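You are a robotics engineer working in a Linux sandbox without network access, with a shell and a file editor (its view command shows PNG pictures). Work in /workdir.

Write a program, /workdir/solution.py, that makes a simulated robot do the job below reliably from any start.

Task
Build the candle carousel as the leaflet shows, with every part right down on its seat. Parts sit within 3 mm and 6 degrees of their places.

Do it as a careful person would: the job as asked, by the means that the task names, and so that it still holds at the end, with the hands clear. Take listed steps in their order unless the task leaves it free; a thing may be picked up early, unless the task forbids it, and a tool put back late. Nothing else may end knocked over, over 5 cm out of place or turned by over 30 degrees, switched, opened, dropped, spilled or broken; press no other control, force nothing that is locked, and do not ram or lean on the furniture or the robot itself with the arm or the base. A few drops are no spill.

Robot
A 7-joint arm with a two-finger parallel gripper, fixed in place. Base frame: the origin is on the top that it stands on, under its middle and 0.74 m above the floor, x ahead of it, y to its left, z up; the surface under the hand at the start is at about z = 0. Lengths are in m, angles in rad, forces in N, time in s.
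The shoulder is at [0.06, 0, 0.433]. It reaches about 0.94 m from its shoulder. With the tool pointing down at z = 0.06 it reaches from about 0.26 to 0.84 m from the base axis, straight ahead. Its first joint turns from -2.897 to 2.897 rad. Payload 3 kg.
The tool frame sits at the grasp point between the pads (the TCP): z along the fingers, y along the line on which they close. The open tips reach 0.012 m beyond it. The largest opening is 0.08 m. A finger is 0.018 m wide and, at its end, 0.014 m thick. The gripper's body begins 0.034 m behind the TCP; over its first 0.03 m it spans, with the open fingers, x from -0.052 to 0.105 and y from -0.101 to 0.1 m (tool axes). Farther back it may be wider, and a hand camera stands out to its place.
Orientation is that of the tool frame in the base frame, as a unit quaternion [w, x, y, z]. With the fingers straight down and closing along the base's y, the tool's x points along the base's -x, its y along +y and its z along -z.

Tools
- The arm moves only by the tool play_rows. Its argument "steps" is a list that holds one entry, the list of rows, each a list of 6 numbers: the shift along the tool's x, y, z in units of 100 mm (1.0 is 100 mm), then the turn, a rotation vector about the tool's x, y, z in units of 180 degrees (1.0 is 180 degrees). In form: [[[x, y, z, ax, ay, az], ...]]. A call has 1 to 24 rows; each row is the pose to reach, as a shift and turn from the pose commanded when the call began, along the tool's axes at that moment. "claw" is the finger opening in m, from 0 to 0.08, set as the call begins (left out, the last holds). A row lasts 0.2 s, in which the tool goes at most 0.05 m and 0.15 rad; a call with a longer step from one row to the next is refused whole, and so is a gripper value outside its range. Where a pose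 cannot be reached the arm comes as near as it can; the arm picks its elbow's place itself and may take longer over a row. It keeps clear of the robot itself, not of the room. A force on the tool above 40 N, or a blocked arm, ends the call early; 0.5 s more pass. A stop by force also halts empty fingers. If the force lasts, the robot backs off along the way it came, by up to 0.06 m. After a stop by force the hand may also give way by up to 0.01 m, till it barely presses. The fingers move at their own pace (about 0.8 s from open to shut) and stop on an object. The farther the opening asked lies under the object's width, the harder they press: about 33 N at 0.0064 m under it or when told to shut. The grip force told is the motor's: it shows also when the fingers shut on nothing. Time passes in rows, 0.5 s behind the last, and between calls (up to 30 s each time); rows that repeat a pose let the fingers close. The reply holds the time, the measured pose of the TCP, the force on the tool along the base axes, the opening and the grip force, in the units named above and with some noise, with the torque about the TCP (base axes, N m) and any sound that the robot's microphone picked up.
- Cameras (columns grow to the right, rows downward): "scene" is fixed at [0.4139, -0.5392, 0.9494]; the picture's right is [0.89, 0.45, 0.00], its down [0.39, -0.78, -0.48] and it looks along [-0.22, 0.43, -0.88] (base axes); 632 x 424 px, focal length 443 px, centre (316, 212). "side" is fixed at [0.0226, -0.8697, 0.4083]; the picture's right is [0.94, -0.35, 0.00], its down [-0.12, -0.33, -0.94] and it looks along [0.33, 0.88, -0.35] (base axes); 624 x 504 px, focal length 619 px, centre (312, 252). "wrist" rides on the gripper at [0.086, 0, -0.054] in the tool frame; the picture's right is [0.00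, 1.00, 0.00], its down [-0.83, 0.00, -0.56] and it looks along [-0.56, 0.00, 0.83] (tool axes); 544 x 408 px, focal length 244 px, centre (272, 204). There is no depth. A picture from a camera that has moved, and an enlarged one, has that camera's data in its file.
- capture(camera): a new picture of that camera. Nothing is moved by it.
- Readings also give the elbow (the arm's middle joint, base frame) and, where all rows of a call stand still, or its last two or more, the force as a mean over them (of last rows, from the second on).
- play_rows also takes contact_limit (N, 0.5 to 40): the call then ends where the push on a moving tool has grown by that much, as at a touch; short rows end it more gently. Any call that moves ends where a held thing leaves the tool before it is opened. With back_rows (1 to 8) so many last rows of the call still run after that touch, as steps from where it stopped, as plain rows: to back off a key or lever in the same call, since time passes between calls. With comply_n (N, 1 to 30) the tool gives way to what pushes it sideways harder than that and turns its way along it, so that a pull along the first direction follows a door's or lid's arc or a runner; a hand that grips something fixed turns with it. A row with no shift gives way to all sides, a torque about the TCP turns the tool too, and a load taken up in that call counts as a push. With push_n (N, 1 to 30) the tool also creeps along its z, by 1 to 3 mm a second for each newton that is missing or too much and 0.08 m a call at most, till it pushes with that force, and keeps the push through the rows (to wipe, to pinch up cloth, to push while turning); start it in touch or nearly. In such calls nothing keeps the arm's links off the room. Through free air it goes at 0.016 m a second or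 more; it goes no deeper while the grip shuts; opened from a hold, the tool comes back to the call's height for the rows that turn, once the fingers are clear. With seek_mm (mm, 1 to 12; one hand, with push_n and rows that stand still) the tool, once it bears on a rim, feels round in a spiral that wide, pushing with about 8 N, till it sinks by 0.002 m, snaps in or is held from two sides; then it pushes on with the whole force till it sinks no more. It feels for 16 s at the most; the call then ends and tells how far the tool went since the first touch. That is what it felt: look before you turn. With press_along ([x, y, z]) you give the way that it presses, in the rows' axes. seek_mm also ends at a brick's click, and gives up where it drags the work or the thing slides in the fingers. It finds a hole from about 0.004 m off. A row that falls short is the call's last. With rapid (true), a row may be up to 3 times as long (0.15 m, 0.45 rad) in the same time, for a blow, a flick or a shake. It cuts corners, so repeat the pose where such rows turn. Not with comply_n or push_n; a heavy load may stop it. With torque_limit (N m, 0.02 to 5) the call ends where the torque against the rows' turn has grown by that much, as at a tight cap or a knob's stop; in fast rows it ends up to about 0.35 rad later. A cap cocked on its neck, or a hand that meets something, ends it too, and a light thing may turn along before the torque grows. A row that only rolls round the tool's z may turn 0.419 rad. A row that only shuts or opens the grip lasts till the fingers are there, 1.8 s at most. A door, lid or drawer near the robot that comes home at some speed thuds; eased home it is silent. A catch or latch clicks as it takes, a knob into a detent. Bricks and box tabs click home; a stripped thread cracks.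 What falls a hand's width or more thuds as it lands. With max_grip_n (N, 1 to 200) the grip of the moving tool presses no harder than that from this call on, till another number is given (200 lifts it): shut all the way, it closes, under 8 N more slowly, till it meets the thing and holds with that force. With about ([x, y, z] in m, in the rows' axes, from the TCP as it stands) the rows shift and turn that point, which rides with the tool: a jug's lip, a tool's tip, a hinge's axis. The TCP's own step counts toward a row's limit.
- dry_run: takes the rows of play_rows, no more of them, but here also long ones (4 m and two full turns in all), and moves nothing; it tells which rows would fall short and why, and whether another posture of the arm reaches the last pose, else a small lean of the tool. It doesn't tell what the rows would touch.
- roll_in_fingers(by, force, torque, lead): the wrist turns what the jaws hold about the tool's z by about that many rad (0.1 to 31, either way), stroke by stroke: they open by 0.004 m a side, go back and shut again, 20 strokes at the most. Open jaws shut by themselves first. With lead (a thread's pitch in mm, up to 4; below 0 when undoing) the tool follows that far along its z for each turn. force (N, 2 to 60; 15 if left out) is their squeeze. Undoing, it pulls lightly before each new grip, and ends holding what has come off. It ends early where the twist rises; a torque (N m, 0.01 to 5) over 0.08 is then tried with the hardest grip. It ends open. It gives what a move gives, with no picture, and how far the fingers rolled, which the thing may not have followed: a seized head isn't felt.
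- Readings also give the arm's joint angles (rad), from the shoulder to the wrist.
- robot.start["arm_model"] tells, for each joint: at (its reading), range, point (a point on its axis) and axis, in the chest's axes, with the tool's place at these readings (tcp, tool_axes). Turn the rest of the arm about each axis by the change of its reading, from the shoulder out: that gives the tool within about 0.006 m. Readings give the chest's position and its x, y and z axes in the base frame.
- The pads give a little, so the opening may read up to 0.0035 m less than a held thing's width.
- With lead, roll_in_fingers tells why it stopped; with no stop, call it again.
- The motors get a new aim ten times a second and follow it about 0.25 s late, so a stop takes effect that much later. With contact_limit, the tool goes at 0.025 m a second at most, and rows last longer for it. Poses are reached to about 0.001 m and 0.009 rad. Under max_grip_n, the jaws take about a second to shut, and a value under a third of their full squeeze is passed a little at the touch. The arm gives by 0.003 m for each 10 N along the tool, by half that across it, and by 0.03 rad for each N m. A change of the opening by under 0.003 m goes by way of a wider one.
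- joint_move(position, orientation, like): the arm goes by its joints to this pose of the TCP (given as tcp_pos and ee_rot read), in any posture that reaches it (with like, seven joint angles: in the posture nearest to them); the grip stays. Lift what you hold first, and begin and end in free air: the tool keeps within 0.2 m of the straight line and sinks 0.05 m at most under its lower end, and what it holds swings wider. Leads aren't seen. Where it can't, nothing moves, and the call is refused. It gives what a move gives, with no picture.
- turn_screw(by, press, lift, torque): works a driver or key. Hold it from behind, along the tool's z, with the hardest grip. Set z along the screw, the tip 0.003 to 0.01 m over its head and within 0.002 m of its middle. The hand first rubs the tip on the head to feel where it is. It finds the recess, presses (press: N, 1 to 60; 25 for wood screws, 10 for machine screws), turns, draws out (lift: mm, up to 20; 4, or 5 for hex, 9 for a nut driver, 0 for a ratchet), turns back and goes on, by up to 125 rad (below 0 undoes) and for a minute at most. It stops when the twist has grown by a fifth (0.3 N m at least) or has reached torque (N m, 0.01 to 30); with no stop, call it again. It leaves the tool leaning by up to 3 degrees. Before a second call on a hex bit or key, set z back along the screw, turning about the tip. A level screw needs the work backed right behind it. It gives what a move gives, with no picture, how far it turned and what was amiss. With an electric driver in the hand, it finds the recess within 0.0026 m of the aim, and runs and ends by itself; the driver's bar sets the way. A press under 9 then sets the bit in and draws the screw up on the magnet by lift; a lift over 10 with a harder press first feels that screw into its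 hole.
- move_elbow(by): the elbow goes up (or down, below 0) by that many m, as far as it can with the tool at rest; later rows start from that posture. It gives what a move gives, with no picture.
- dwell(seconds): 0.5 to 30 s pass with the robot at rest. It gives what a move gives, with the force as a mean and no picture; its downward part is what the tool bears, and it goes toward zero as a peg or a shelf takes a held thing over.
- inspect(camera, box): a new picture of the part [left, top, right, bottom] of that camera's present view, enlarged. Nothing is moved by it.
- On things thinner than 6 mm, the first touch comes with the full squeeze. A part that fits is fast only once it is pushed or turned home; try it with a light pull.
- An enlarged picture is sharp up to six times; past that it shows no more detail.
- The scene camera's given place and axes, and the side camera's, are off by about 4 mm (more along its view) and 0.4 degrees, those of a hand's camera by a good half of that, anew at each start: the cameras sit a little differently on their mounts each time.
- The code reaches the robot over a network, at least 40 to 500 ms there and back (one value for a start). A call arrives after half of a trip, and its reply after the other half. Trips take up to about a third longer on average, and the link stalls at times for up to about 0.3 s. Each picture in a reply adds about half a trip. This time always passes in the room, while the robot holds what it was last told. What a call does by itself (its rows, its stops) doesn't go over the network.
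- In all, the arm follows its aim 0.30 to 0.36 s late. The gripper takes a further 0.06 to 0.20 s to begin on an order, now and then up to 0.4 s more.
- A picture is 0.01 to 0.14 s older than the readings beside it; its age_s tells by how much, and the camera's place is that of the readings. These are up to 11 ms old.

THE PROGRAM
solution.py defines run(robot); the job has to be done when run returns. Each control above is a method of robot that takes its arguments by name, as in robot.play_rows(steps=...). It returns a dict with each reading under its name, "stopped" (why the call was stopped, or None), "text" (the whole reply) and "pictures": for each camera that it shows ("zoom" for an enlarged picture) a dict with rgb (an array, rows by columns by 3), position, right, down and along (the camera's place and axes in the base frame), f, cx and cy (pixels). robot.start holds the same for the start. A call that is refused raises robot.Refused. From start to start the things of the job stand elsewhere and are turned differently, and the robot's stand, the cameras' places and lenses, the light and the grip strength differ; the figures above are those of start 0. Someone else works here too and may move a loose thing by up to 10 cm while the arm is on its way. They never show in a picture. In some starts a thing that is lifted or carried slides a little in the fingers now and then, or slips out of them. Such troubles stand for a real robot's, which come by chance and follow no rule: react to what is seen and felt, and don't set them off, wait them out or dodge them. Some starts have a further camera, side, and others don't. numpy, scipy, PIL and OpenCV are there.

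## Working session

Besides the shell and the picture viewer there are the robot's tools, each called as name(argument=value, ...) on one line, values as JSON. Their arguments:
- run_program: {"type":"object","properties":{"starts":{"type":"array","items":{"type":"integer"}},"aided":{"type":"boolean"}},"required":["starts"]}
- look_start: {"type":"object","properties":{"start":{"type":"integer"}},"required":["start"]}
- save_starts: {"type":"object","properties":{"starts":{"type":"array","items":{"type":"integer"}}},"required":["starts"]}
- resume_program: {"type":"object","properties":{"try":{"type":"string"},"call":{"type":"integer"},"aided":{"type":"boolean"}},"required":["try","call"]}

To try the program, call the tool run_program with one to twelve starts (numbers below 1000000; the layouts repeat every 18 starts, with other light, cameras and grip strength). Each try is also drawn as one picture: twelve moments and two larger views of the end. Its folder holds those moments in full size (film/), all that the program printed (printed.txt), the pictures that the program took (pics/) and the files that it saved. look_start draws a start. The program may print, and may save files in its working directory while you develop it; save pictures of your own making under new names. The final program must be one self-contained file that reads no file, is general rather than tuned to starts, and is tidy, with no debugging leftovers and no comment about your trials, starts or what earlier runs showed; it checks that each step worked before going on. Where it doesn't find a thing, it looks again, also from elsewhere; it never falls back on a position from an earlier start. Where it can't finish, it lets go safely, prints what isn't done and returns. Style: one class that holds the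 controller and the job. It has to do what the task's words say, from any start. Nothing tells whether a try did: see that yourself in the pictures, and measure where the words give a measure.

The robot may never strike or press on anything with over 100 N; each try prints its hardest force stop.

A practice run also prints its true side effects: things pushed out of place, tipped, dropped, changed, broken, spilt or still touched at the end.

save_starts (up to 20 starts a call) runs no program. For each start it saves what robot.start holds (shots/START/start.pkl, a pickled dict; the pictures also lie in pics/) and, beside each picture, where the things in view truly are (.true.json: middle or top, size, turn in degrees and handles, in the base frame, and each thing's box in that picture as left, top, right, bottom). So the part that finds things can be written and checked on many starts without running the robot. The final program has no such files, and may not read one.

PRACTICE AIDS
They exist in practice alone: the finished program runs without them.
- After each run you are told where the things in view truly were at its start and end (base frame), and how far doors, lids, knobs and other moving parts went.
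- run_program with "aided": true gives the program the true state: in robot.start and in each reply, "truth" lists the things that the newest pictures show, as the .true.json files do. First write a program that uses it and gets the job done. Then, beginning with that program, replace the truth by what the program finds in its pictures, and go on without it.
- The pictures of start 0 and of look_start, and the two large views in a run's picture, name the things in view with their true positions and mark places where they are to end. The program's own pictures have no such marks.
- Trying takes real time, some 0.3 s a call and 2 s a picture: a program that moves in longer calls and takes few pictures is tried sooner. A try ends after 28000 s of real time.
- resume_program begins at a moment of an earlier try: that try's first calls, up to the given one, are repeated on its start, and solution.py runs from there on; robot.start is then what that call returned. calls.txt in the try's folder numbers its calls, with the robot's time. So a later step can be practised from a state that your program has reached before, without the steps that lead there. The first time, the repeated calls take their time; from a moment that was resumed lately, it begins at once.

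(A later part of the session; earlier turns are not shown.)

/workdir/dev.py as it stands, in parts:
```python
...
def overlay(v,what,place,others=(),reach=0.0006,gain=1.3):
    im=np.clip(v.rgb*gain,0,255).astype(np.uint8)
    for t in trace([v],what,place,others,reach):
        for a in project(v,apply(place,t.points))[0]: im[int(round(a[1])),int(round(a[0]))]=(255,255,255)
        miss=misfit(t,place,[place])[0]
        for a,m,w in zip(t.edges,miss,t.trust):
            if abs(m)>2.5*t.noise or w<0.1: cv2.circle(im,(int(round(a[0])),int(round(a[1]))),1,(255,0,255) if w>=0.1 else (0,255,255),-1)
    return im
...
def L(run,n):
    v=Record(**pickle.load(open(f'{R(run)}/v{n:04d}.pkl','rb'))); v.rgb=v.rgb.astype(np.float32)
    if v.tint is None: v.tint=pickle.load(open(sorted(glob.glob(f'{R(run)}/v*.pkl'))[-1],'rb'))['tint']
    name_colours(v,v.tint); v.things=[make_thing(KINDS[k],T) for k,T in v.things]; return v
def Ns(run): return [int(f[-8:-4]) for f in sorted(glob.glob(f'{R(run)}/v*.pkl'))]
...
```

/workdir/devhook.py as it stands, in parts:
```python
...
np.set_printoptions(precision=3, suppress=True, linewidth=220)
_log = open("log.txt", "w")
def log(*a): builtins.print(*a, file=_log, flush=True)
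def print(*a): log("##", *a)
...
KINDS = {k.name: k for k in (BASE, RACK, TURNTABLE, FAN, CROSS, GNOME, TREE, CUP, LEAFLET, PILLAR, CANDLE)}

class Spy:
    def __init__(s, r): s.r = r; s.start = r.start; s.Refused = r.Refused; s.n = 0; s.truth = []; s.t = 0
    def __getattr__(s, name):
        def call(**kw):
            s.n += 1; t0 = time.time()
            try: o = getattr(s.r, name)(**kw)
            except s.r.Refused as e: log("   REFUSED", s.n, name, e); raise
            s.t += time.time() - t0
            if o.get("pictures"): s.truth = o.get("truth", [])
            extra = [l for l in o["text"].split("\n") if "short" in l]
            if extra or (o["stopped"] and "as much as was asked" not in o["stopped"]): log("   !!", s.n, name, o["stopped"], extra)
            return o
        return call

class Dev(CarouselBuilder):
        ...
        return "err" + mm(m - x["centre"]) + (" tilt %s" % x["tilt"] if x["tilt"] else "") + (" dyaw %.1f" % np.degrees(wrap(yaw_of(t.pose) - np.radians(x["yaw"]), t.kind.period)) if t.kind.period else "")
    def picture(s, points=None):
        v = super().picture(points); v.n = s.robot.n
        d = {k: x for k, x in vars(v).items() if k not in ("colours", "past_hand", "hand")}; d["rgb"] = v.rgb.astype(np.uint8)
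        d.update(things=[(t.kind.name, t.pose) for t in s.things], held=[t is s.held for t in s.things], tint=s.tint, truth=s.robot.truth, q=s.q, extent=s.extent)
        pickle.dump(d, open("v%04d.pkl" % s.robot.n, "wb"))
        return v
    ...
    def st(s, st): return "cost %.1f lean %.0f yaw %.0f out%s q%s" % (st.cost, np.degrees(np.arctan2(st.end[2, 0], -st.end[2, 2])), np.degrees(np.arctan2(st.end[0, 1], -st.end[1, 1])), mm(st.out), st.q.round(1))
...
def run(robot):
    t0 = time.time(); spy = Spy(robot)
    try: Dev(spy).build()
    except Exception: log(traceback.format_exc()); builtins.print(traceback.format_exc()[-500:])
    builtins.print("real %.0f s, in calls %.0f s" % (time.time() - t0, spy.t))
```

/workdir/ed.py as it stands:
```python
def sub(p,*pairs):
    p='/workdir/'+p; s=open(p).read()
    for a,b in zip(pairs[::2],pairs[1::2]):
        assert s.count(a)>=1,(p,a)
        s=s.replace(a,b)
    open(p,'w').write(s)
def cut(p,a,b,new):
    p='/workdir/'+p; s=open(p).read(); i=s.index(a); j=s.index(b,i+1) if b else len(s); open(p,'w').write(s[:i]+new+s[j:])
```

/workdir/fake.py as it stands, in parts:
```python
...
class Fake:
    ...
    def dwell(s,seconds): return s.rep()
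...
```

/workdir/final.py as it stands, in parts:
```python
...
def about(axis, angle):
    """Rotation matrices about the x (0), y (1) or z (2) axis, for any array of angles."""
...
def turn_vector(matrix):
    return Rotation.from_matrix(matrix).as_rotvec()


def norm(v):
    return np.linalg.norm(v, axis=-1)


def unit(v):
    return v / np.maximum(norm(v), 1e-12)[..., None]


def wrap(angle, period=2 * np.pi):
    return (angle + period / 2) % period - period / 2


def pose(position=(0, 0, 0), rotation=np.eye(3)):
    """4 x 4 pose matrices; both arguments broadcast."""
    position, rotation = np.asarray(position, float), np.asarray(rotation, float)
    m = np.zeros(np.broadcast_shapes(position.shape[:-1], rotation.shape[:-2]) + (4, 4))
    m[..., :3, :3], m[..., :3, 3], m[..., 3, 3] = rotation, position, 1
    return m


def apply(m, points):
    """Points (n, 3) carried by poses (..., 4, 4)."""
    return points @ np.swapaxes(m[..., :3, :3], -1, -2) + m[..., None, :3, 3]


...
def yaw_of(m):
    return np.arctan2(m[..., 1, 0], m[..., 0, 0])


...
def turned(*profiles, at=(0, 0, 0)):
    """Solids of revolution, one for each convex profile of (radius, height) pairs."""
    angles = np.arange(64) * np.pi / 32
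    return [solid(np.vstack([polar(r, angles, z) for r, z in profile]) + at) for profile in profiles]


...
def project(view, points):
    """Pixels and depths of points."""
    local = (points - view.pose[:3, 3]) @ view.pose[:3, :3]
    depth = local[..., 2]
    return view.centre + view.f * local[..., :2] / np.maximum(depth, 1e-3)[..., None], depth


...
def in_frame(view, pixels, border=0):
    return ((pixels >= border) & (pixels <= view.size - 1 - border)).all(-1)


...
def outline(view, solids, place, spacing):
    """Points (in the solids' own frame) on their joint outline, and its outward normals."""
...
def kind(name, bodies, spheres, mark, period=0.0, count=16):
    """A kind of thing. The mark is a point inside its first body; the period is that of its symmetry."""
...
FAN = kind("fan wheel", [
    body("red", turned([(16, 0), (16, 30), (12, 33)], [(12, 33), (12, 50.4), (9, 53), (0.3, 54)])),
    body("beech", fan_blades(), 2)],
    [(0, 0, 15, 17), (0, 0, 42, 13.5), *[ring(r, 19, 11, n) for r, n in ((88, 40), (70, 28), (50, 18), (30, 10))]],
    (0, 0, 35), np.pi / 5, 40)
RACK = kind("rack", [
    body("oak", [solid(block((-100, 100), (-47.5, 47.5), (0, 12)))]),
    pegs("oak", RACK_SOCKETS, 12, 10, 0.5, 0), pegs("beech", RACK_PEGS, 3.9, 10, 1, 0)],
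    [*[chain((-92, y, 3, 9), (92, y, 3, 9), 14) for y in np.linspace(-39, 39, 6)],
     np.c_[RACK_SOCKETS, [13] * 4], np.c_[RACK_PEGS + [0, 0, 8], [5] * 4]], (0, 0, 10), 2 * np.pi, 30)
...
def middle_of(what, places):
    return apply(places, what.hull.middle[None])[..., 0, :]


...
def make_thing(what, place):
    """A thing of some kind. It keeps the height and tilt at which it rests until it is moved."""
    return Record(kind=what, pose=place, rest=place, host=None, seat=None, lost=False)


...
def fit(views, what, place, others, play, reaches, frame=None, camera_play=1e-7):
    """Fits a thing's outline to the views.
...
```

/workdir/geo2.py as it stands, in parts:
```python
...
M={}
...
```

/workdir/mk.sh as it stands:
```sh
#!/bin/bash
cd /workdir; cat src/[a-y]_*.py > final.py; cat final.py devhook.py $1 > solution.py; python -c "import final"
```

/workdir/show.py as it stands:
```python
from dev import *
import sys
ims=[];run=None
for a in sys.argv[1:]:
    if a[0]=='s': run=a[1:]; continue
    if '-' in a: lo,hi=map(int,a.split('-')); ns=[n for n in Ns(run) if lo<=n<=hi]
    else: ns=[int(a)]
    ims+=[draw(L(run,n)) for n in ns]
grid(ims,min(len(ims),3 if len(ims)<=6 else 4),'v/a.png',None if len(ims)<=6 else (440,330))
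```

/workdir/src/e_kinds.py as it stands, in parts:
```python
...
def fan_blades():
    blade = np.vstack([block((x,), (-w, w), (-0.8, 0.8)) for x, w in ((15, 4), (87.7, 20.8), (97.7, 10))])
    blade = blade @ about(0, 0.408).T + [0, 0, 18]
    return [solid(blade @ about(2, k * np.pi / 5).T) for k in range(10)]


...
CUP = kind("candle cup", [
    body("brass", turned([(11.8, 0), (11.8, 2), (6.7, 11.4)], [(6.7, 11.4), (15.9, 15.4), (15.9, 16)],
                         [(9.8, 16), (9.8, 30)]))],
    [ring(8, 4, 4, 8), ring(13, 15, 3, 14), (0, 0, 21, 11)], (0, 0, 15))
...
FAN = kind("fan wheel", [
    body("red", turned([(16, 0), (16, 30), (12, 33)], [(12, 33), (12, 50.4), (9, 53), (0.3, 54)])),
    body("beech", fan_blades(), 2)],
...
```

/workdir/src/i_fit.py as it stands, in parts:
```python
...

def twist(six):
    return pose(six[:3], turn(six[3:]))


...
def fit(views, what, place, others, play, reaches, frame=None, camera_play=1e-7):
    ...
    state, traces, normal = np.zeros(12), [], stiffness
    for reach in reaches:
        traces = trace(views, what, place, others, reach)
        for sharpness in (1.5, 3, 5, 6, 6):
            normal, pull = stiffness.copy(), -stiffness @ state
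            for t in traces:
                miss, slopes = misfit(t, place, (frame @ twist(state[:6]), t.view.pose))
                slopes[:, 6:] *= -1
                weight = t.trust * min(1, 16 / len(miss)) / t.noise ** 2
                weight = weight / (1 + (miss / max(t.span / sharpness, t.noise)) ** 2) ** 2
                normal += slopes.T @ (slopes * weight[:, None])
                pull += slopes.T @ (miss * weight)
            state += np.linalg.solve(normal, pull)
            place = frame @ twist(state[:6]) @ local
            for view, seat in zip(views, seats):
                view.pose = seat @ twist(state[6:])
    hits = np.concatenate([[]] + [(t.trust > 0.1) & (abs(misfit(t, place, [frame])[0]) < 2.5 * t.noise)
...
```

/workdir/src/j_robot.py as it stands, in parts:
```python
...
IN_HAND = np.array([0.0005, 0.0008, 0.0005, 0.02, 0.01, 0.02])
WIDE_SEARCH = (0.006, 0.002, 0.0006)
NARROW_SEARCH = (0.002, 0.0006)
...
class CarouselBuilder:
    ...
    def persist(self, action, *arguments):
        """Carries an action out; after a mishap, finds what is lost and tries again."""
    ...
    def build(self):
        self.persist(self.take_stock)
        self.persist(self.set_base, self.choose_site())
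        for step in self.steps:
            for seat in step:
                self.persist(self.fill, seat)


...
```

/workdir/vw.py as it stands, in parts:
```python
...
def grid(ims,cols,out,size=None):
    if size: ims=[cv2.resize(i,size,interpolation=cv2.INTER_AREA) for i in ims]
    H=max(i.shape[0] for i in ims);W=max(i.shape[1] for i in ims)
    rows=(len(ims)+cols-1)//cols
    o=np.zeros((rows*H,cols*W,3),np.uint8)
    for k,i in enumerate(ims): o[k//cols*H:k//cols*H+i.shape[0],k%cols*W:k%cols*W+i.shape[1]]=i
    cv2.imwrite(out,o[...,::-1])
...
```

```bash
cd /workdir && cat > t.py <<'EOF'
from ed import *
sub('devhook.py','''            if o.get("pictures"): s.truth''','''            if name not in ("capture", "inspect"):
                k = dict(kw)
                if "steps" in k: st = k.pop("steps")[0]; k["rows"] = len(st); k["last"] = np.round(st[-1], 3).tolist()
                if name == "joint_move": k = np.round(k["like"], 2).tolist()
                builtins.print(s.n, name, k, "->", "t", o["time_s"], o["tcp_pos"], "F", o["contact_force"], "M", o["moment"], "gap", o["finger_gap"], o["gripper_force"], "q", o["joint angles"], "|", o["stopped"], [l for l in o["text"].split("\\n") if "sound" in l or "heard" in l], file=_all, flush=True)
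            if o.get("pictures"): s.truth''',
'''_log = open("log.txt", "w")''','''_log = open("log.txt", "w"); _all = open("all.txt", "w"); RESUME = None''',
'''    def picture(s, points=None):''','''    def persist(s, action, *a):
        if not s.held and s.things: save_state(s, "state%04d.pkl" % s.robot.n)
        return super().persist(action, *a)
    def picture(s, points=None):''',
'''    try: Dev(spy).build()
''','''    try:
        b = Dev(spy)
        if RESUME: load_state(b, RESUME); spy.n = int(RESUME[-8:-4]); resumed(b)
        else: b.build()
''','class Spy:','''def save_state(s, path):
    flat = [x for st in s.steps for x in st]
    def seat(x): return None if x is None else next((i for i, y in enumerate(flat) if y is x), None) if x.host is not RACK else (x.local, x.depths)
    th = [{**vars(t), "kind": t.kind.name, "host": next((i for i, o in enumerate(s.things) if o is t.host), None), "seat": seat(t.seat)} for t in s.things]
    pickle.dump(dict(things=th, q=s.q, **{k: getattr(s, k) for k in ("camera", "mount", "camera_fix", "tint", "level", "extent")}), open(path, "wb"))
def load_state(s, path):
    d = pickle.load(open(path, "rb")); flat = [x for st in s.steps for x in st]; d.pop("q")
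    s.things = [Record(**{**vars(make_thing(KINDS[t["kind"]], t["pose"])), **t, "kind": KINDS[t["kind"]]}) for t in d.pop("things")]; vars(s).update(d)
    for t in s.things:
        if t.host is not None: t.host = s.things[t.host]; t.seat = flat[t.seat] if isinstance(t.seat, int) else Record(kind=t.kind, host=RACK, local=t.seat[0], depths=t.seat[1])
def resumed(b):
    for step in b.steps:
        for seat in step: b.persist(b.fill, seat)

class Spy:''',
'''s.start = r.start;''','''s.start = r.start if "wrist" in r.start.get("pictures", {}) else {**r.dwell(seconds=0.5), "pictures": r.capture(camera="wrist")["pictures"]};''')
EOF
python t.py; cat > t.py <<'EOF'
from dev import *
v=L('1',277); print(v.extent)
for t in v.things: print(t.kind.name,t.pose[:3,3])
EOF
python t.py; python show.py s0 530 531 534-540; grep -n "" runs/015_start0/log.txt | sed -n '/REACH fan/,+12p' | cut -c1-170
```

```text
[[-0.115 -0.665]
 [ 0.72   0.61 ]]
leaflet [ 0.489  -0.2235  0.    ]
base [ 0.354  -0.0132  0.0006]
rack [0.3247 0.2742 0.0013]
fan wheel [ 0.3502 -0.3499 -0.0002]
turntable [ 0.3539 -0.0132  0.025 ]
top cross [ 0.3539 -0.0125  0.139 ]
gnome [ 0.3756 -0.0371  0.0399]
fir tree [0.3319 0.0116 0.0414]
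candle cup [ 0.3626 -0.562   0.0003]
candle cup [ 0.4181 -0.0804  0.0238]
candle cup [ 0.3633 -0.5622  0.0005]
candle cup [ 0.3633 -0.562   0.0006]
pillar [ 0.3523 -0.0816  0.0251]
pillar [ 0.2865 -0.0118  0.0235]
pillar [0.3556 0.0548 0.0236]
pillar [ 0.4222 -0.0147  0.0253]
candle [0.2681 0.3299 0.0131]
candle [0.2903 0.2851 0.0132]
candle [0.3124 0.2402 0.0132]
candle [0.3345 0.1954 0.0133]
278:519 t=728 REACH fan wheel at (351.0 -250.7 -0.4) cost 0.0 lean 20 yaw 144 out(0.0 0.0 58.0) q[-0.7  0.4 -0.   2.5 -0.   0.6 -0. ]
279:   523 see fan wheel  0.97/1643 d(-0.6 -0.1 0.9) z0.5 doubt(0.1 0.1 0.2) 
280:   525 see fan wheel  0.94/697 d(-0.0 0.2 -0.2) z0.4 doubt(0.1 0.1 0.2) 
281:   531 hold 0.76/1332 d(0.3 -1.5 -0.7) rot(-11.2 -7.0 1.4) doubt(0.2 0.2 0.2) 
282:   531 see base  0.90/309 d(-0.3 0.1 -0.6) z0.5 doubt(0.1 0.1 0.3) err(0.3 -0.3 0.0) dyaw -0.5
283:   531 see turntable HID 0.75/12 d(-0.1 -0.6 1.7) z25.5 doubt(1.0 0.6 2.0) err(1.3 -1.5 -1.7) dyaw -0.3
284:## Trying again: the turntable is not seen at its place.
285:   540 see turntable FAIL 0.24/254 d(-0.7 0.6 1.6) z25.4 doubt(0.3 0.2 0.8) err(1.3 -1.5 -1.7) dyaw -0.3
286:## Trying again: the turntable is nowhere to be seen.
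287:   571 see turntable FAIL 0.26/250 d(0.5 0.2 1.5) z25.3 doubt(0.2 0.2 0.8) err(1.3 -1.5 -1.7) dyaw -0.3
288:## Trying again: the turntable is nowhere to be seen.
289:   602 see turntable FAIL 0.29/252 d(0.3 1.2 1.1) z24.9 doubt(0.3 0.3 0.8) err(1.3 -1.5 -1.7) dyaw -0.3
290:## Trying again: the turntable is nowhere to be seen.
```

View /workdir/v/a.png

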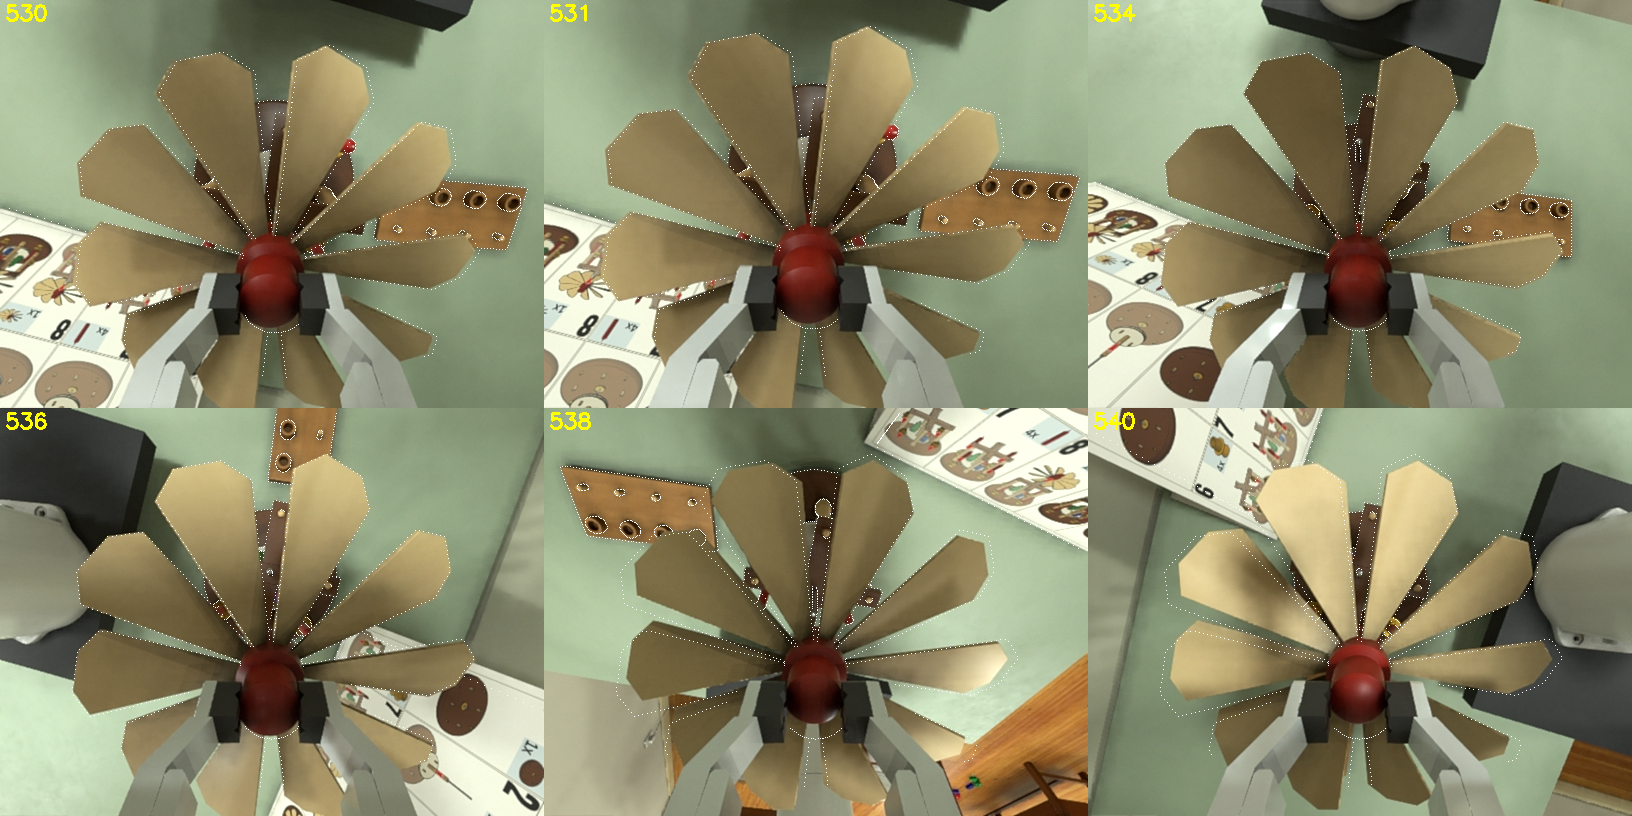

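```bash
cd /workdir && cat geo2.py geo3.py; python show.py s0 522 523 525 640-645
```

```text
from dev import *
from scipy.spatial import cKDTree
import sys
def K(bodies): 
    so=[s for b in bodies for s in b.solids]; return Record(bodies=bodies,solids=so,hull=solid(np.vstack([s.corners for s in so])*1000))
M={}
M['base']=(lambda p:K([body("walnut", turned([(p.r0, 0), (p.r, p.z1), (p.r, p.z2), (p.rt, 23)]), 4),
    pegs("beech", polar(p.R1,QUARTERS+np.pi/4,23), p.pr, p.ph, p.pc, 0.5), pegs("brass", polar(p.R2,QUARTERS,23), p.br, p.bh, p.bc, 0.2),
    body("brass", turned([(p.wr, 23), (p.wr, 25)]), 0.5), pegs("brass", [(0, 0, 25)], 3, 14, 1, 0)]),
    dict(r0=111,r=113,z1=2.5,z2=15,rt=109,R1=68,pr=3.9,ph=14.5,pc=1.4,R2=93,br=2.9,bh=10.5,bc=1,wr=13.8))
M['turntable']=(lambda p:K([body("white", turned([(p.r, p.z0), (p.r, p.z1),(p.rt,17)], [(p.hr, 0), (p.hr, p.z0)]), 3),
    body("beech", turned([(p.sr, 17), (p.sr, p.sh)])), pegs("beech", polar(p.R,QUARTERS[::2],17), p.pr, p.ph, p.pc, 0.4),
    body("grey", turned([(p.gr, p.sh), (p.gr, p.gz), (p.gt, 175)]), 0)]),dict(r=50,z0=11,z1=16.5,rt=49.7,hr=20,sr=7,sh=94,R=33,pr=2.9,ph=10,pc=1,gr=2.5,gz=174,gt=1.5))
M['pillar']=(lambda p:K([body("beech", turned([(11, 0), (11, p.z1), (p.r2, p.z2)], [(p.r2, p.z2), (p.r, p.z3), (p.r, p.zs)],
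                         [(p.r, p.z3), (p.rb, p.z4), (p.r, p.z5)], [(p.r, p.z6), (p.rc, p.z7), (p.r, p.z8)],
                         [(p.rt, p.zs), (p.rt, p.zt), (p.re, 129)]))]),dict(z1=16.5,r2=7.6,z2=21.7,r=8,z3=26.5,zs=115,rb=9.3,z4=32.8,z5=37,z6=95,rc=9.3,z7=100.3,z8=106.5,rt=3.9,zt=127,re=2.4))
M['candle cup']=(lambda p:K([body("brass", turned([(p.r0, 0), (p.r0, p.z1), (p.r2, p.z2)], [(p.r2, p.z2), (16, p.z3), (16, p.z4)], [(p.r, p.z4), (p.r, 30)]))]),dict(r0=12,z1=2,r2=7,z2=11,z3=15.3,z4=16.1,r=10))
M['top cross']=(lambda p:K([body("walnut", [solid(block((-p.l, p.l), (-p.w, p.w), (0, p.h))), solid(block((-p.w, p.w), (-p.l, p.l), (0, p.h)))])]),dict(l=81,w=11,h=11))
M['candle']=(lambda p:K([body("red", turned([(p.r0,0),(7, p.z0), (7, p.z1), (p.r1, 72)]))]),dict(r0=6.5,z0=1,z1=66,r1=1.9))
def fanb(p):
    blade = np.vstack([block((x,), (-w, w), (-0.8, 0.8)) for x, w in ((15, p.w0), (p.x1, p.w1), (p.x2, p.w2))])
    blade = blade @ about(0, p.a/50).T + [0, 0, p.zb]
    return [solid(blade @ about(2, k * np.pi / 5).T) for k in range(10)]
M['fan wheel']=(lambda p:K([body("red", turned([(p.r, 0), (p.r, p.z1), (p.k, p.z2)], [(p.k, p.z2), (p.k, p.z3), (p.r4, p.z4), (0.3, p.z5)])),body("beech", fanb(p), 2)]),dict(r=16,z1=30,k=12,z2=33,z3=50.4,r4=9,z4=53,z5=54,w0=4,x1=87.7,w1=20.8,x2=97.7,w2=10,a=20.4,zb=19.3))
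ZS={'base':[0],'turntable':[0,25],'pillar':[12,23],'candle cup':[0,23],'top cross':[0],'candle':[12],'fan wheel':[0]}
run=sys.argv[1]; VS=[L(run,n) for n in Ns(run) if 32<n<int(sys.argv[2])]
for name in sys.argv[3:]:
    f,p0=M[name]; keys=list(p0); x0=np.array([p0[k] for k in keys],float); x=x0.copy(); mk=lambda x:f(Record(**dict(zip(keys,x))))
    obs=[]
    for v in VS:
        for t,h in zip(v.things,v.held):
            if t.kind.name==name and not h:
                z=min(ZS[name],key=lambda z:abs(z-t.pose[2,3]*1e3))
                if abs(z-t.pose[2,3]*1e3)>4: continue
                px,d=project(v,middle_of(t.kind,t.pose))
                if in_frame(v,px): obs.append((v.f/d,v,pose(np.r_[t.pose[:2,3],z/1e3+0.0003],about(2,yaw_of(t.pose))),[o for o in v.things if o is not t]))
    obs=sorted(obs,key=lambda o:-o[0])[:45]
    for it in range(3):
        k0=mk(x); ks=[mk(x+0.1*e) for e in np.eye(len(x))]; H=np.eye(len(x))/1.5**2; g=H@(x0-x); fo=[]
        for _,v,P,oth in obs:
            play=np.array([.002,.002,.0004,.003,.003,.05]); r=fit([v],k0,P,oth,play,(0.002,0.0008))
            if r.found<0.6: continue
            fo.append(r.found); A=[];B=[];y=[]; F=pose(middle_of(k0,r.pose))
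            for bi,b in enumerate(k0.bodies):
                one=Record(bodies=k0.bodies,hull=k0.hull)
                pts,nor=open_outline(v,k0,b,r.pose,oth)
                if len(pts)<6: continue
                px,d=project(v,apply(r.pose,pts)); sc=v.f/np.median(d); off,tr=edge_offsets(v,px,nor,b.colour,max(2,0.001*sc))
                t=Record(view=v,points=pts,normals=nor,edges=px+off[:,None]*nor); miss,sl=misfit(t,r.pose,[F]); noise=0.35+0.00008*sc
                J=[]
                for k in ks:
                    q=project(v,apply(r.pose,outline(v,k.bodies[bi].solids,r.pose,1.5)[0]))[0]
                    J.append(np.clip(((q[cKDTree(q).query(px)[1]]-px)*nor).sum(1)/0.1,-1.5*sc/1e3,1.5*sc/1e3))
                w=np.sqrt(tr*min(1,30/len(miss))/(1+(miss/3/noise)**2)**2)/noise
                A.append(np.array(J).T*w[:,None]);B.append(sl*w[:,None]);y.append(miss*w)
            if not A: continue
            st=np.r_[middle_of(k0,r.pose)-middle_of(k0,P),turn_vector(r.pose[:3,:3]@P[:3,:3].T)]
            A=np.vstack(A+[np.zeros((6,len(x)))]);B=np.vstack(B+[np.diag(1/play)]);y=np.r_[np.concatenate(y),-st/play]
            Q=np.linalg.qr(B)[0]; A-=Q@(Q.T@A); H+=A.T@A; g+=A.T@y
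        x+=np.linalg.solve(H,g)
    sd=np.sqrt(np.diag(np.linalg.inv(H))); print(name,len(fo),'%.3f'%np.mean(fo),' '.join('%s=%.2f(%.1f)'%a for a in zip(keys,x,sd)),flush=True)
exec(open('geo2.py').read().split("run=sys.argv")[0])
run=sys.argv[1]; lo,hi=int(sys.argv[2]),int(sys.argv[3]); names=sys.argv[4:]
VS=[L(run,n) for n in Ns(run) if lo<=n<=hi]; ref=VS[-1]; fix=np.linalg.inv(ref.told)@ref.pose
for v in VS:
    if not v.things or v.n<33: v.things=L(run,34).things; v.held=[False]*len(v.things)
    v.f0=v.f
items=[]
for name in names:
    f,p0=M[name]; keys=list(p0); x0=np.array([p0[k] for k in keys],float)
    for i,t in enumerate(VS[0].things):
        if t.kind.name==name:
            vs=[v for v in VS if not v.held[i] and apart(v.things[i].pose,t.pose)<0.005]
            items.append(Record(name=name,f=f,keys=keys,x0=x0,x=x0.copy(),P=t.pose,vs=vs,i=i)); break
fs=0
for it in range(4):
    for v in VS: v.pose=v.told@fix; v.f=v.f0*(1+fs)
    N=8+sum(6+len(o.x) for o in items); H=np.zeros((N,N)); g=np.zeros(N); H[:8,:8]=np.diag(np.r_[[.003]*3,[.006]*3,.02,.02]**-2); c=8; res={}
    for o in items:
        mk=lambda x:o.f(Record(**dict(zip(o.keys,x)))); k0=mk(o.x); ks=[mk(o.x+0.1*e) for e in np.eye(len(o.x))]; n=6+len(o.x); o.c=c
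        H[c:c+n,c:c+n]=np.diag(np.r_[[.01]*3,[.02]*3,[1.5]*len(o.x)]**-2); g[c+6:c+n]=(o.x0-o.x)/1.5**2
        for v in o.vs:
            oth=[t for j,t in enumerate(v.things) if j!=o.i]
            for bi,b in enumerate(k0.bodies):
                pts,nor=open_outline(v,k0,b,o.P,oth)
                if len(pts)<6: continue
                px,d=project(v,apply(o.P,pts)); sc=v.f/np.median(d); off,tr=edge_offsets(v,px,nor,b.colour,max(2,0.0012*sc))
                t=Record(view=v,points=pts,normals=nor,edges=px+off[:,None]*nor); miss,sl=misfit(t,o.P,[o.P,v.pose]); noise=0.35+0.00008*sc
                A=np.zeros((len(miss),N)); A[:,:6]=-sl[:,6:]; A[:,6]=((px-v.centre)*nor).sum(1); A[:,7]=A[:,6]*(norm(px-v.centre)/v.f)**2; A[:,c:c+6]=sl[:,:6]
                for j,k in enumerate(ks):
                    q=project(v,apply(o.P,outline(v,k.bodies[bi].solids,o.P,1.5)[0]))[0]
                    if len(q): A[:,c+6+j]=np.clip(((q[cKDTree(q).query(px)[1]]-px)*nor).sum(1)/0.1,-1.5*sc/1e3,1.5*sc/1e3)
                w=tr*min(1,30/len(miss))/(1+(miss/3/noise)**2)**2/noise**2
                H+=A.T@(A*w[:,None]); g+=A.T@(miss*w); res.setdefault(o.name,[]).append(np.median(abs(miss))/sc*1e3)
        c+=n
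    d=np.linalg.solve(H,g); sd=np.sqrt(np.diag(np.linalg.inv(H))); fix=fix@twist(d[:6]); fs+=d[6]
    for o in items: o.P=o.P@twist(d[o.c:o.c+6]); o.x+=d[o.c+6:o.c+6+len(o.x)]
f0=np.linalg.inv(ref.told)@L(run,ref.n).pose
print('cam was',f0[:3,3]*1e3,turn_vector(f0[:3,:3])*1e3,'now',fix[:3,3]*1e3,turn_vector(fix[:3,:3])*1e3,'fs %.4f(%.4f) k1 %.4f(%.4f)'%(fs,sd[6],d[7],sd[7]))
for o in items: print(o.name,len(o.vs),'res %.2f'%np.median(res[o.name]),(o.P[:3,3]*1e3).round(1),(o.P[:2,2]*1e3).round(1),' '.join('%s=%.2f(%.1f)'%a for a in zip(o.keys,o.x,sd[o.c+6:])))
```

View /workdir/v/a.png

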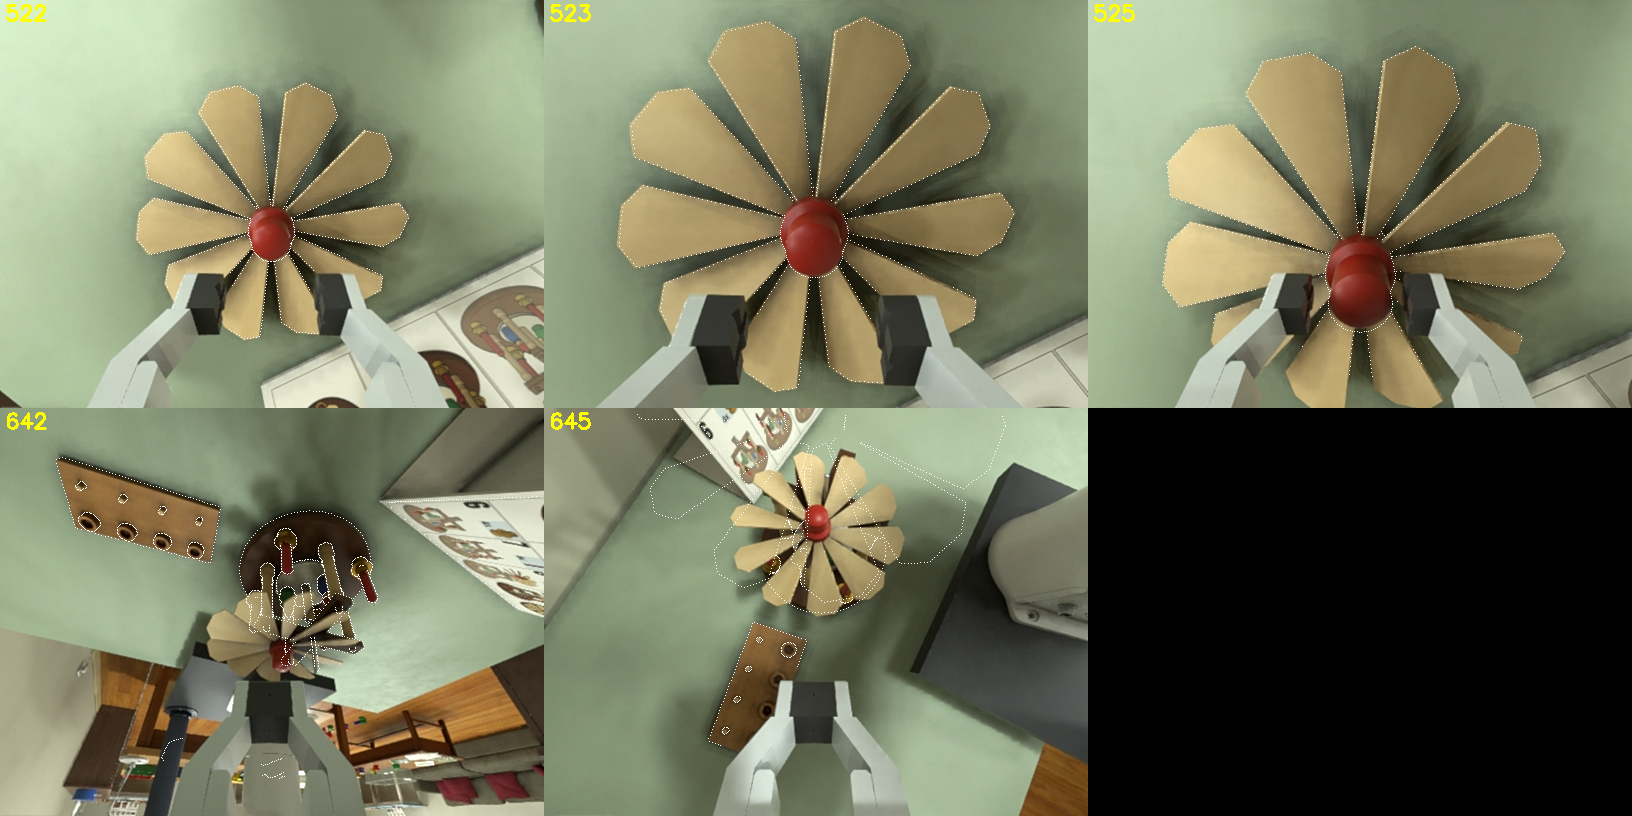

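```bash
cd /workdir && sed -i 's/zb=19.3/zb=18/' geo2.py && sed -i 's/L(run,34).things/L(run,[n for n in Ns(run) if n>33][0]).things/' geo3.py && python geo3.py 0 1 525 "fan wheel" ; cat > t.py <<'EOF'
from dev import *
vs=[L('0',530),L('0',531)]; t=[t for t in vs[0].things if t.kind is FAN][0]; oth=[o for o in vs[0].things if o is not t]
for slack, reaches in ((1, NARROW_SEARCH), (4, (0.004,) + NARROW_SEARCH), (10, (0.012,) + WIDE_SEARCH),(4,(0.006,0.004,0.002,0.002,0.0006))):
    r=fit(vs,FAN,t.pose,oth,IN_HAND*slack,reaches,vs[0].tool); print(r.found,(r.pose-t.pose)[:3,3]*1e3,turn_vector(r.pose[:3,:3]@t.pose[:3,:3].T)*1e3)
grid([overlay(v,FAN,r.pose,oth,gain=1) for v in vs],2,'v/a.png',(816,612))
EOF
python t.py
```

```text
cam was [0.4637 0.3709 0.4669] [ 2.9774  0.9808 -5.1896] now [ 1.079   0.8032 -0.3859] [ 4.028  -1.441  -3.9719] fs 0.0023(0.0002) k1 0.0003(0.0002)
fan wheel 223 res 0.28 [ 350.7 -250.8    0.4] [ 1.8 -1.5] r=15.44(0.0) z1=29.75(0.1) k=11.66(0.0) z2=33.79(0.2) z3=48.89(0.1) r4=10.03(0.6) z4=50.49(0.5) z5=56.21(0.2) w0=4.22(0.0) x1=87.78(0.1) w1=20.97(0.0) x2=97.84(0.0) w2=10.14(0.1) a=20.49(0.1) zb=18.05(0.1)
0.8198198198198198 [ 0.3307 -1.4038 -0.6226] [-9.797  -6.7995  1.1301]
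0.7274791824375473 [ 2.515  -2.0294 -4.1429] [-10.4817 -19.4188  -7.4434]
0.7354497354497355 [ 2.7312 -1.7832 -5.1512] [-9.2377 -3.8639 -6.7949]
0.7416918429003021 [ 2.78   -1.7366 -5.0196] [-7.5263 -7.6466 -6.5179]
```

View /workdir/v/a.png

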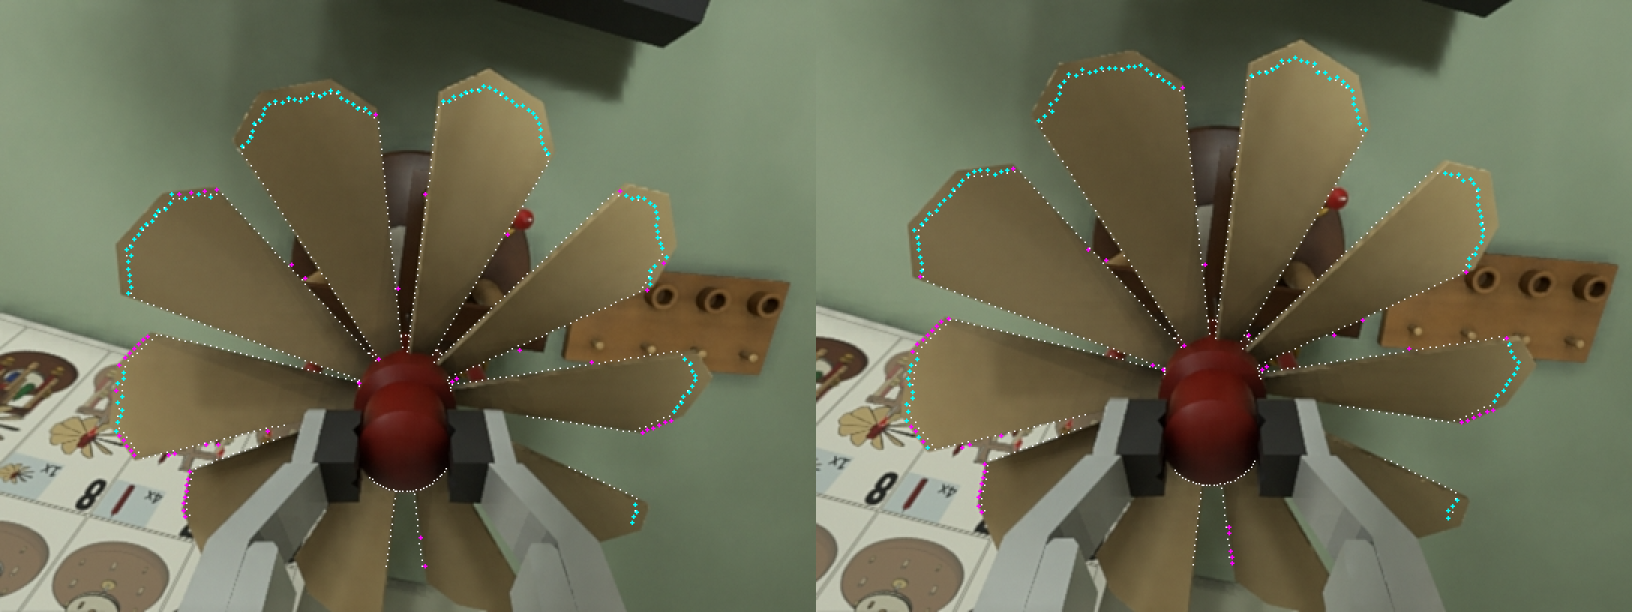

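```bash
cd /workdir && sed -i 's/VS=\[L(run,n) for n in Ns(run) if lo<=n<=hi\]/VS=[L(run,n) for n in Ns(run) if lo<=n<=hi or n<32]/' geo3.py && python geo3.py 0 519 525 "fan wheel" base; cat > t.py <<'EOF'
from dev import *
best=[]
for run in '015':
  for n in Ns(run):
    if n<34 or n>520: continue
    v=L(run,n); t=[t for t in v.things if t.kind is FAN][0]; p=t.pose[:3,3]+[0,0,.03]; px,d=project(v,p)
    if in_frame(v,px,25) and d>0: best.append((v.f/d*norm(unit(v.pose[:3,3]-p)[:2])**3,v,t,px,d))
best.sort(key=lambda b:-b[0]); ims=[]
for _,v,t,px,d in best[:8]:
    s=v.f/d*0.04; M=np.array([[200/s,0,200-px[0]*200/s],[0,200/s,200-px[1]*200/s]])
    im=cv2.warpAffine(np.clip(v.rgb*1.3,0,255).astype(np.uint8),M,(400,400),flags=cv2.INTER_CUBIC)
    for a in project(v,apply(t.pose,outline(v,FAN.bodies[0].solids,t.pose,1)[0]))[0]: a=M@np.r_[a,1]; cv2.circle(im,(int(a[0]),int(a[1])),0,(255,255,255))
    ims.append(im)
grid(ims,4,'v/a.png')
EOF
python t.py
```

```text
cam was [0.4637 0.3709 0.4669] [ 2.9774  0.9808 -5.1896] now [0.6826 0.4754 0.8971] [ 3.7843  0.1677 -4.5917] fs 0.0012(0.0005) k1 -0.0008(0.0004)
fan wheel 19 res 0.29 [ 350.7 -250.7   -0.6] [ 0.9 -2.7] r=15.71(0.0) z1=29.11(0.2) k=11.92(0.1) z2=33.17(0.3) z3=48.71(0.3) r4=9.49(0.5) z4=52.03(0.7) z5=55.93(0.8) w0=4.15(0.1) x1=87.98(0.1) w1=20.92(0.1) x2=97.89(0.1) w2=10.00(0.2) a=20.30(0.2) zb=18.15(0.2)
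base 15 res 0.29 [275.9  69.4   1.2] [-2.5 -2.4] r0=111.45(0.1) r=112.45(0.1) z1=6.66(0.8) z2=14.11(0.3) rt=108.06(0.1) R1=67.95(0.1) pr=3.46(0.0) ph=13.63(0.4) pc=0.69(0.4) R2=92.83(0.1) br=2.49(0.0) bh=9.97(0.4) bc=1.63(0.3) wr=13.83(0.0)
```

View /workdir/v/a.png

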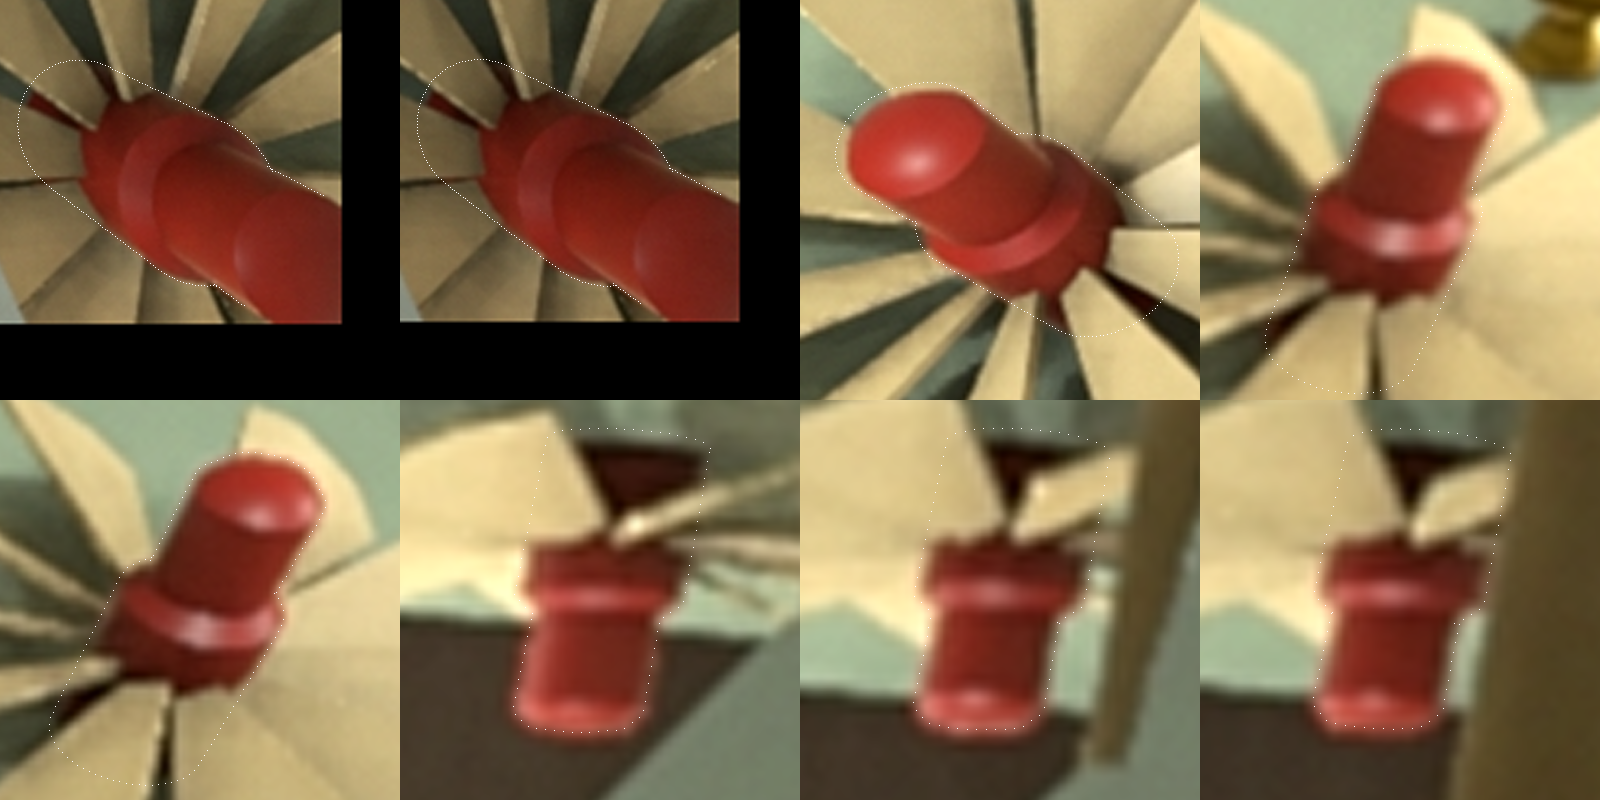

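```bash
cd /workdir && cat > t.py <<'EOF'
from ed import *
sub('src/e_kinds.py','((15, 4), (87.7, 20.8), (97.7, 10))','((15, 4.1), (88, 20.9), (97.9, 10))','about(0, 0.408)','about(0, 0.407)',
'turned([(16, 0), (16, 30), (12, 33)], [(12, 33), (12, 50.4), (9, 53), (0.3, 54)])','turned([(15.8, 0), (15.8, 29.3), (11.9, 33.2)], [(11.9, 33.2), (11.9, 49), (9, 52.3), (1, 55.3)])')
sub('src/i_fit.py','min(1, 16 / len(miss))','min(1, 16 / len(miss)) ** POW','def twist(','POW = 1\ndef twist(')
EOF
python t.py; cat > t_w.py <<'EOF'
from dev import *
import dev
def truth(v,t,P):
    T=[x for x in v.truth if t.kind.name in x["name"] and (t.kind is CUP)==("cup" in x["name"])]
    if not T: return None
    m=middle_of(t.kind,P); x=min(T,key=lambda x:norm(m-x["centre"])); return np.r_[(m-x['centre'])*1e3,np.degrees(wrap(yaw_of(P)-np.radians(x['yaw']),t.kind.period)) if t.kind.period else 0]
for dev.POW in (1,0.5):
  for ns in ([530,531],[534],[538],[540]):
    vs=[L('runs/015_start0',n) for n in ns]; t=[t for t in vs[0].things if t.kind is FAN][0]; oth=[o for o in vs[0].things if o is not t]
    for slack, reaches in ((1, NARROW_SEARCH), (4, (0.004,) + NARROW_SEARCH), (10, (0.012,) + WIDE_SEARCH)):
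        r=fit(vs,FAN,t.pose,oth,IN_HAND*slack,reaches,vs[0].tool); d=np.linalg.inv(t.pose)@r.pose; print('%.2f'%r.found,(d[:3,3]*1e3).round(1),(turn_vector(d[:3,:3])*1e3).round(),end='; ')
    print()
EOF
python t_w.py
```

```text
0.98 [-1.4 -1.1 -1. ] [-4. -3. -0.]; 0.97 [-1.4 -1.2 -1.2] [-0. -2. -1.]; 0.97 [-1.4 -1.2 -1.3] [ 0. -2. -1.]; 
0.97 [-0.2 -0.4 -0.4] [  5. -11.  -2.]; 0.98 [-0.1 -0.4 -0.6] [  9. -10.  -3.]; 0.97 [-0.2 -0.5 -0.7] [10. -8. -3.]; 
0.29 [-0.9 -0.4 -0.1] [-5. 11. -7.]; 0.83 [-0.6  0.  -6. ] [ -7.  -8. -36.]; 0.96 [-0.5  0.1 -7.4] [ 19.  -1. -34.]; 
0.29 [-0.9 -0.4 -0.1] [-6. 11. -8.]; 0.92 [-0.3  0.2 -7. ] [ 12. -13. -33.]; 0.95 [-0.3  0.1 -7.5] [ 19.  -7. -34.]; 
0.97 [-1.4 -1.2 -1. ] [ 0. -1. -1.]; 0.97 [-1.4 -1.2 -1.1] [ 2. -0. -1.]; 0.97 [-1.4 -1.2 -1.1] [ 2. -0. -1.]; 
0.99 [-0.2 -0.4 -0.4] [  9. -10.  -3.]; 0.99 [-0.2 -0.4 -0.5] [11. -9. -3.]; 0.99 [-0.2 -0.4 -0.5] [11. -9. -3.]; 
0.32 [-0.9 -0.1 -0.2] [-10.  16.  -9.]; 0.96 [-0.4  0.2 -7.3] [ 22.  -1. -33.]; 0.96 [-0.4  0.1 -7.4] [ 23.   0. -33.]; 
0.33 [-1.  -0.6 -0.6] [-17.  24. -17.]; 0.95 [-0.3  0.2 -7.1] [ 20.  -5. -33.]; 0.95 [-0.3  0.2 -7.1] [ 21.  -5. -33.]; 
```

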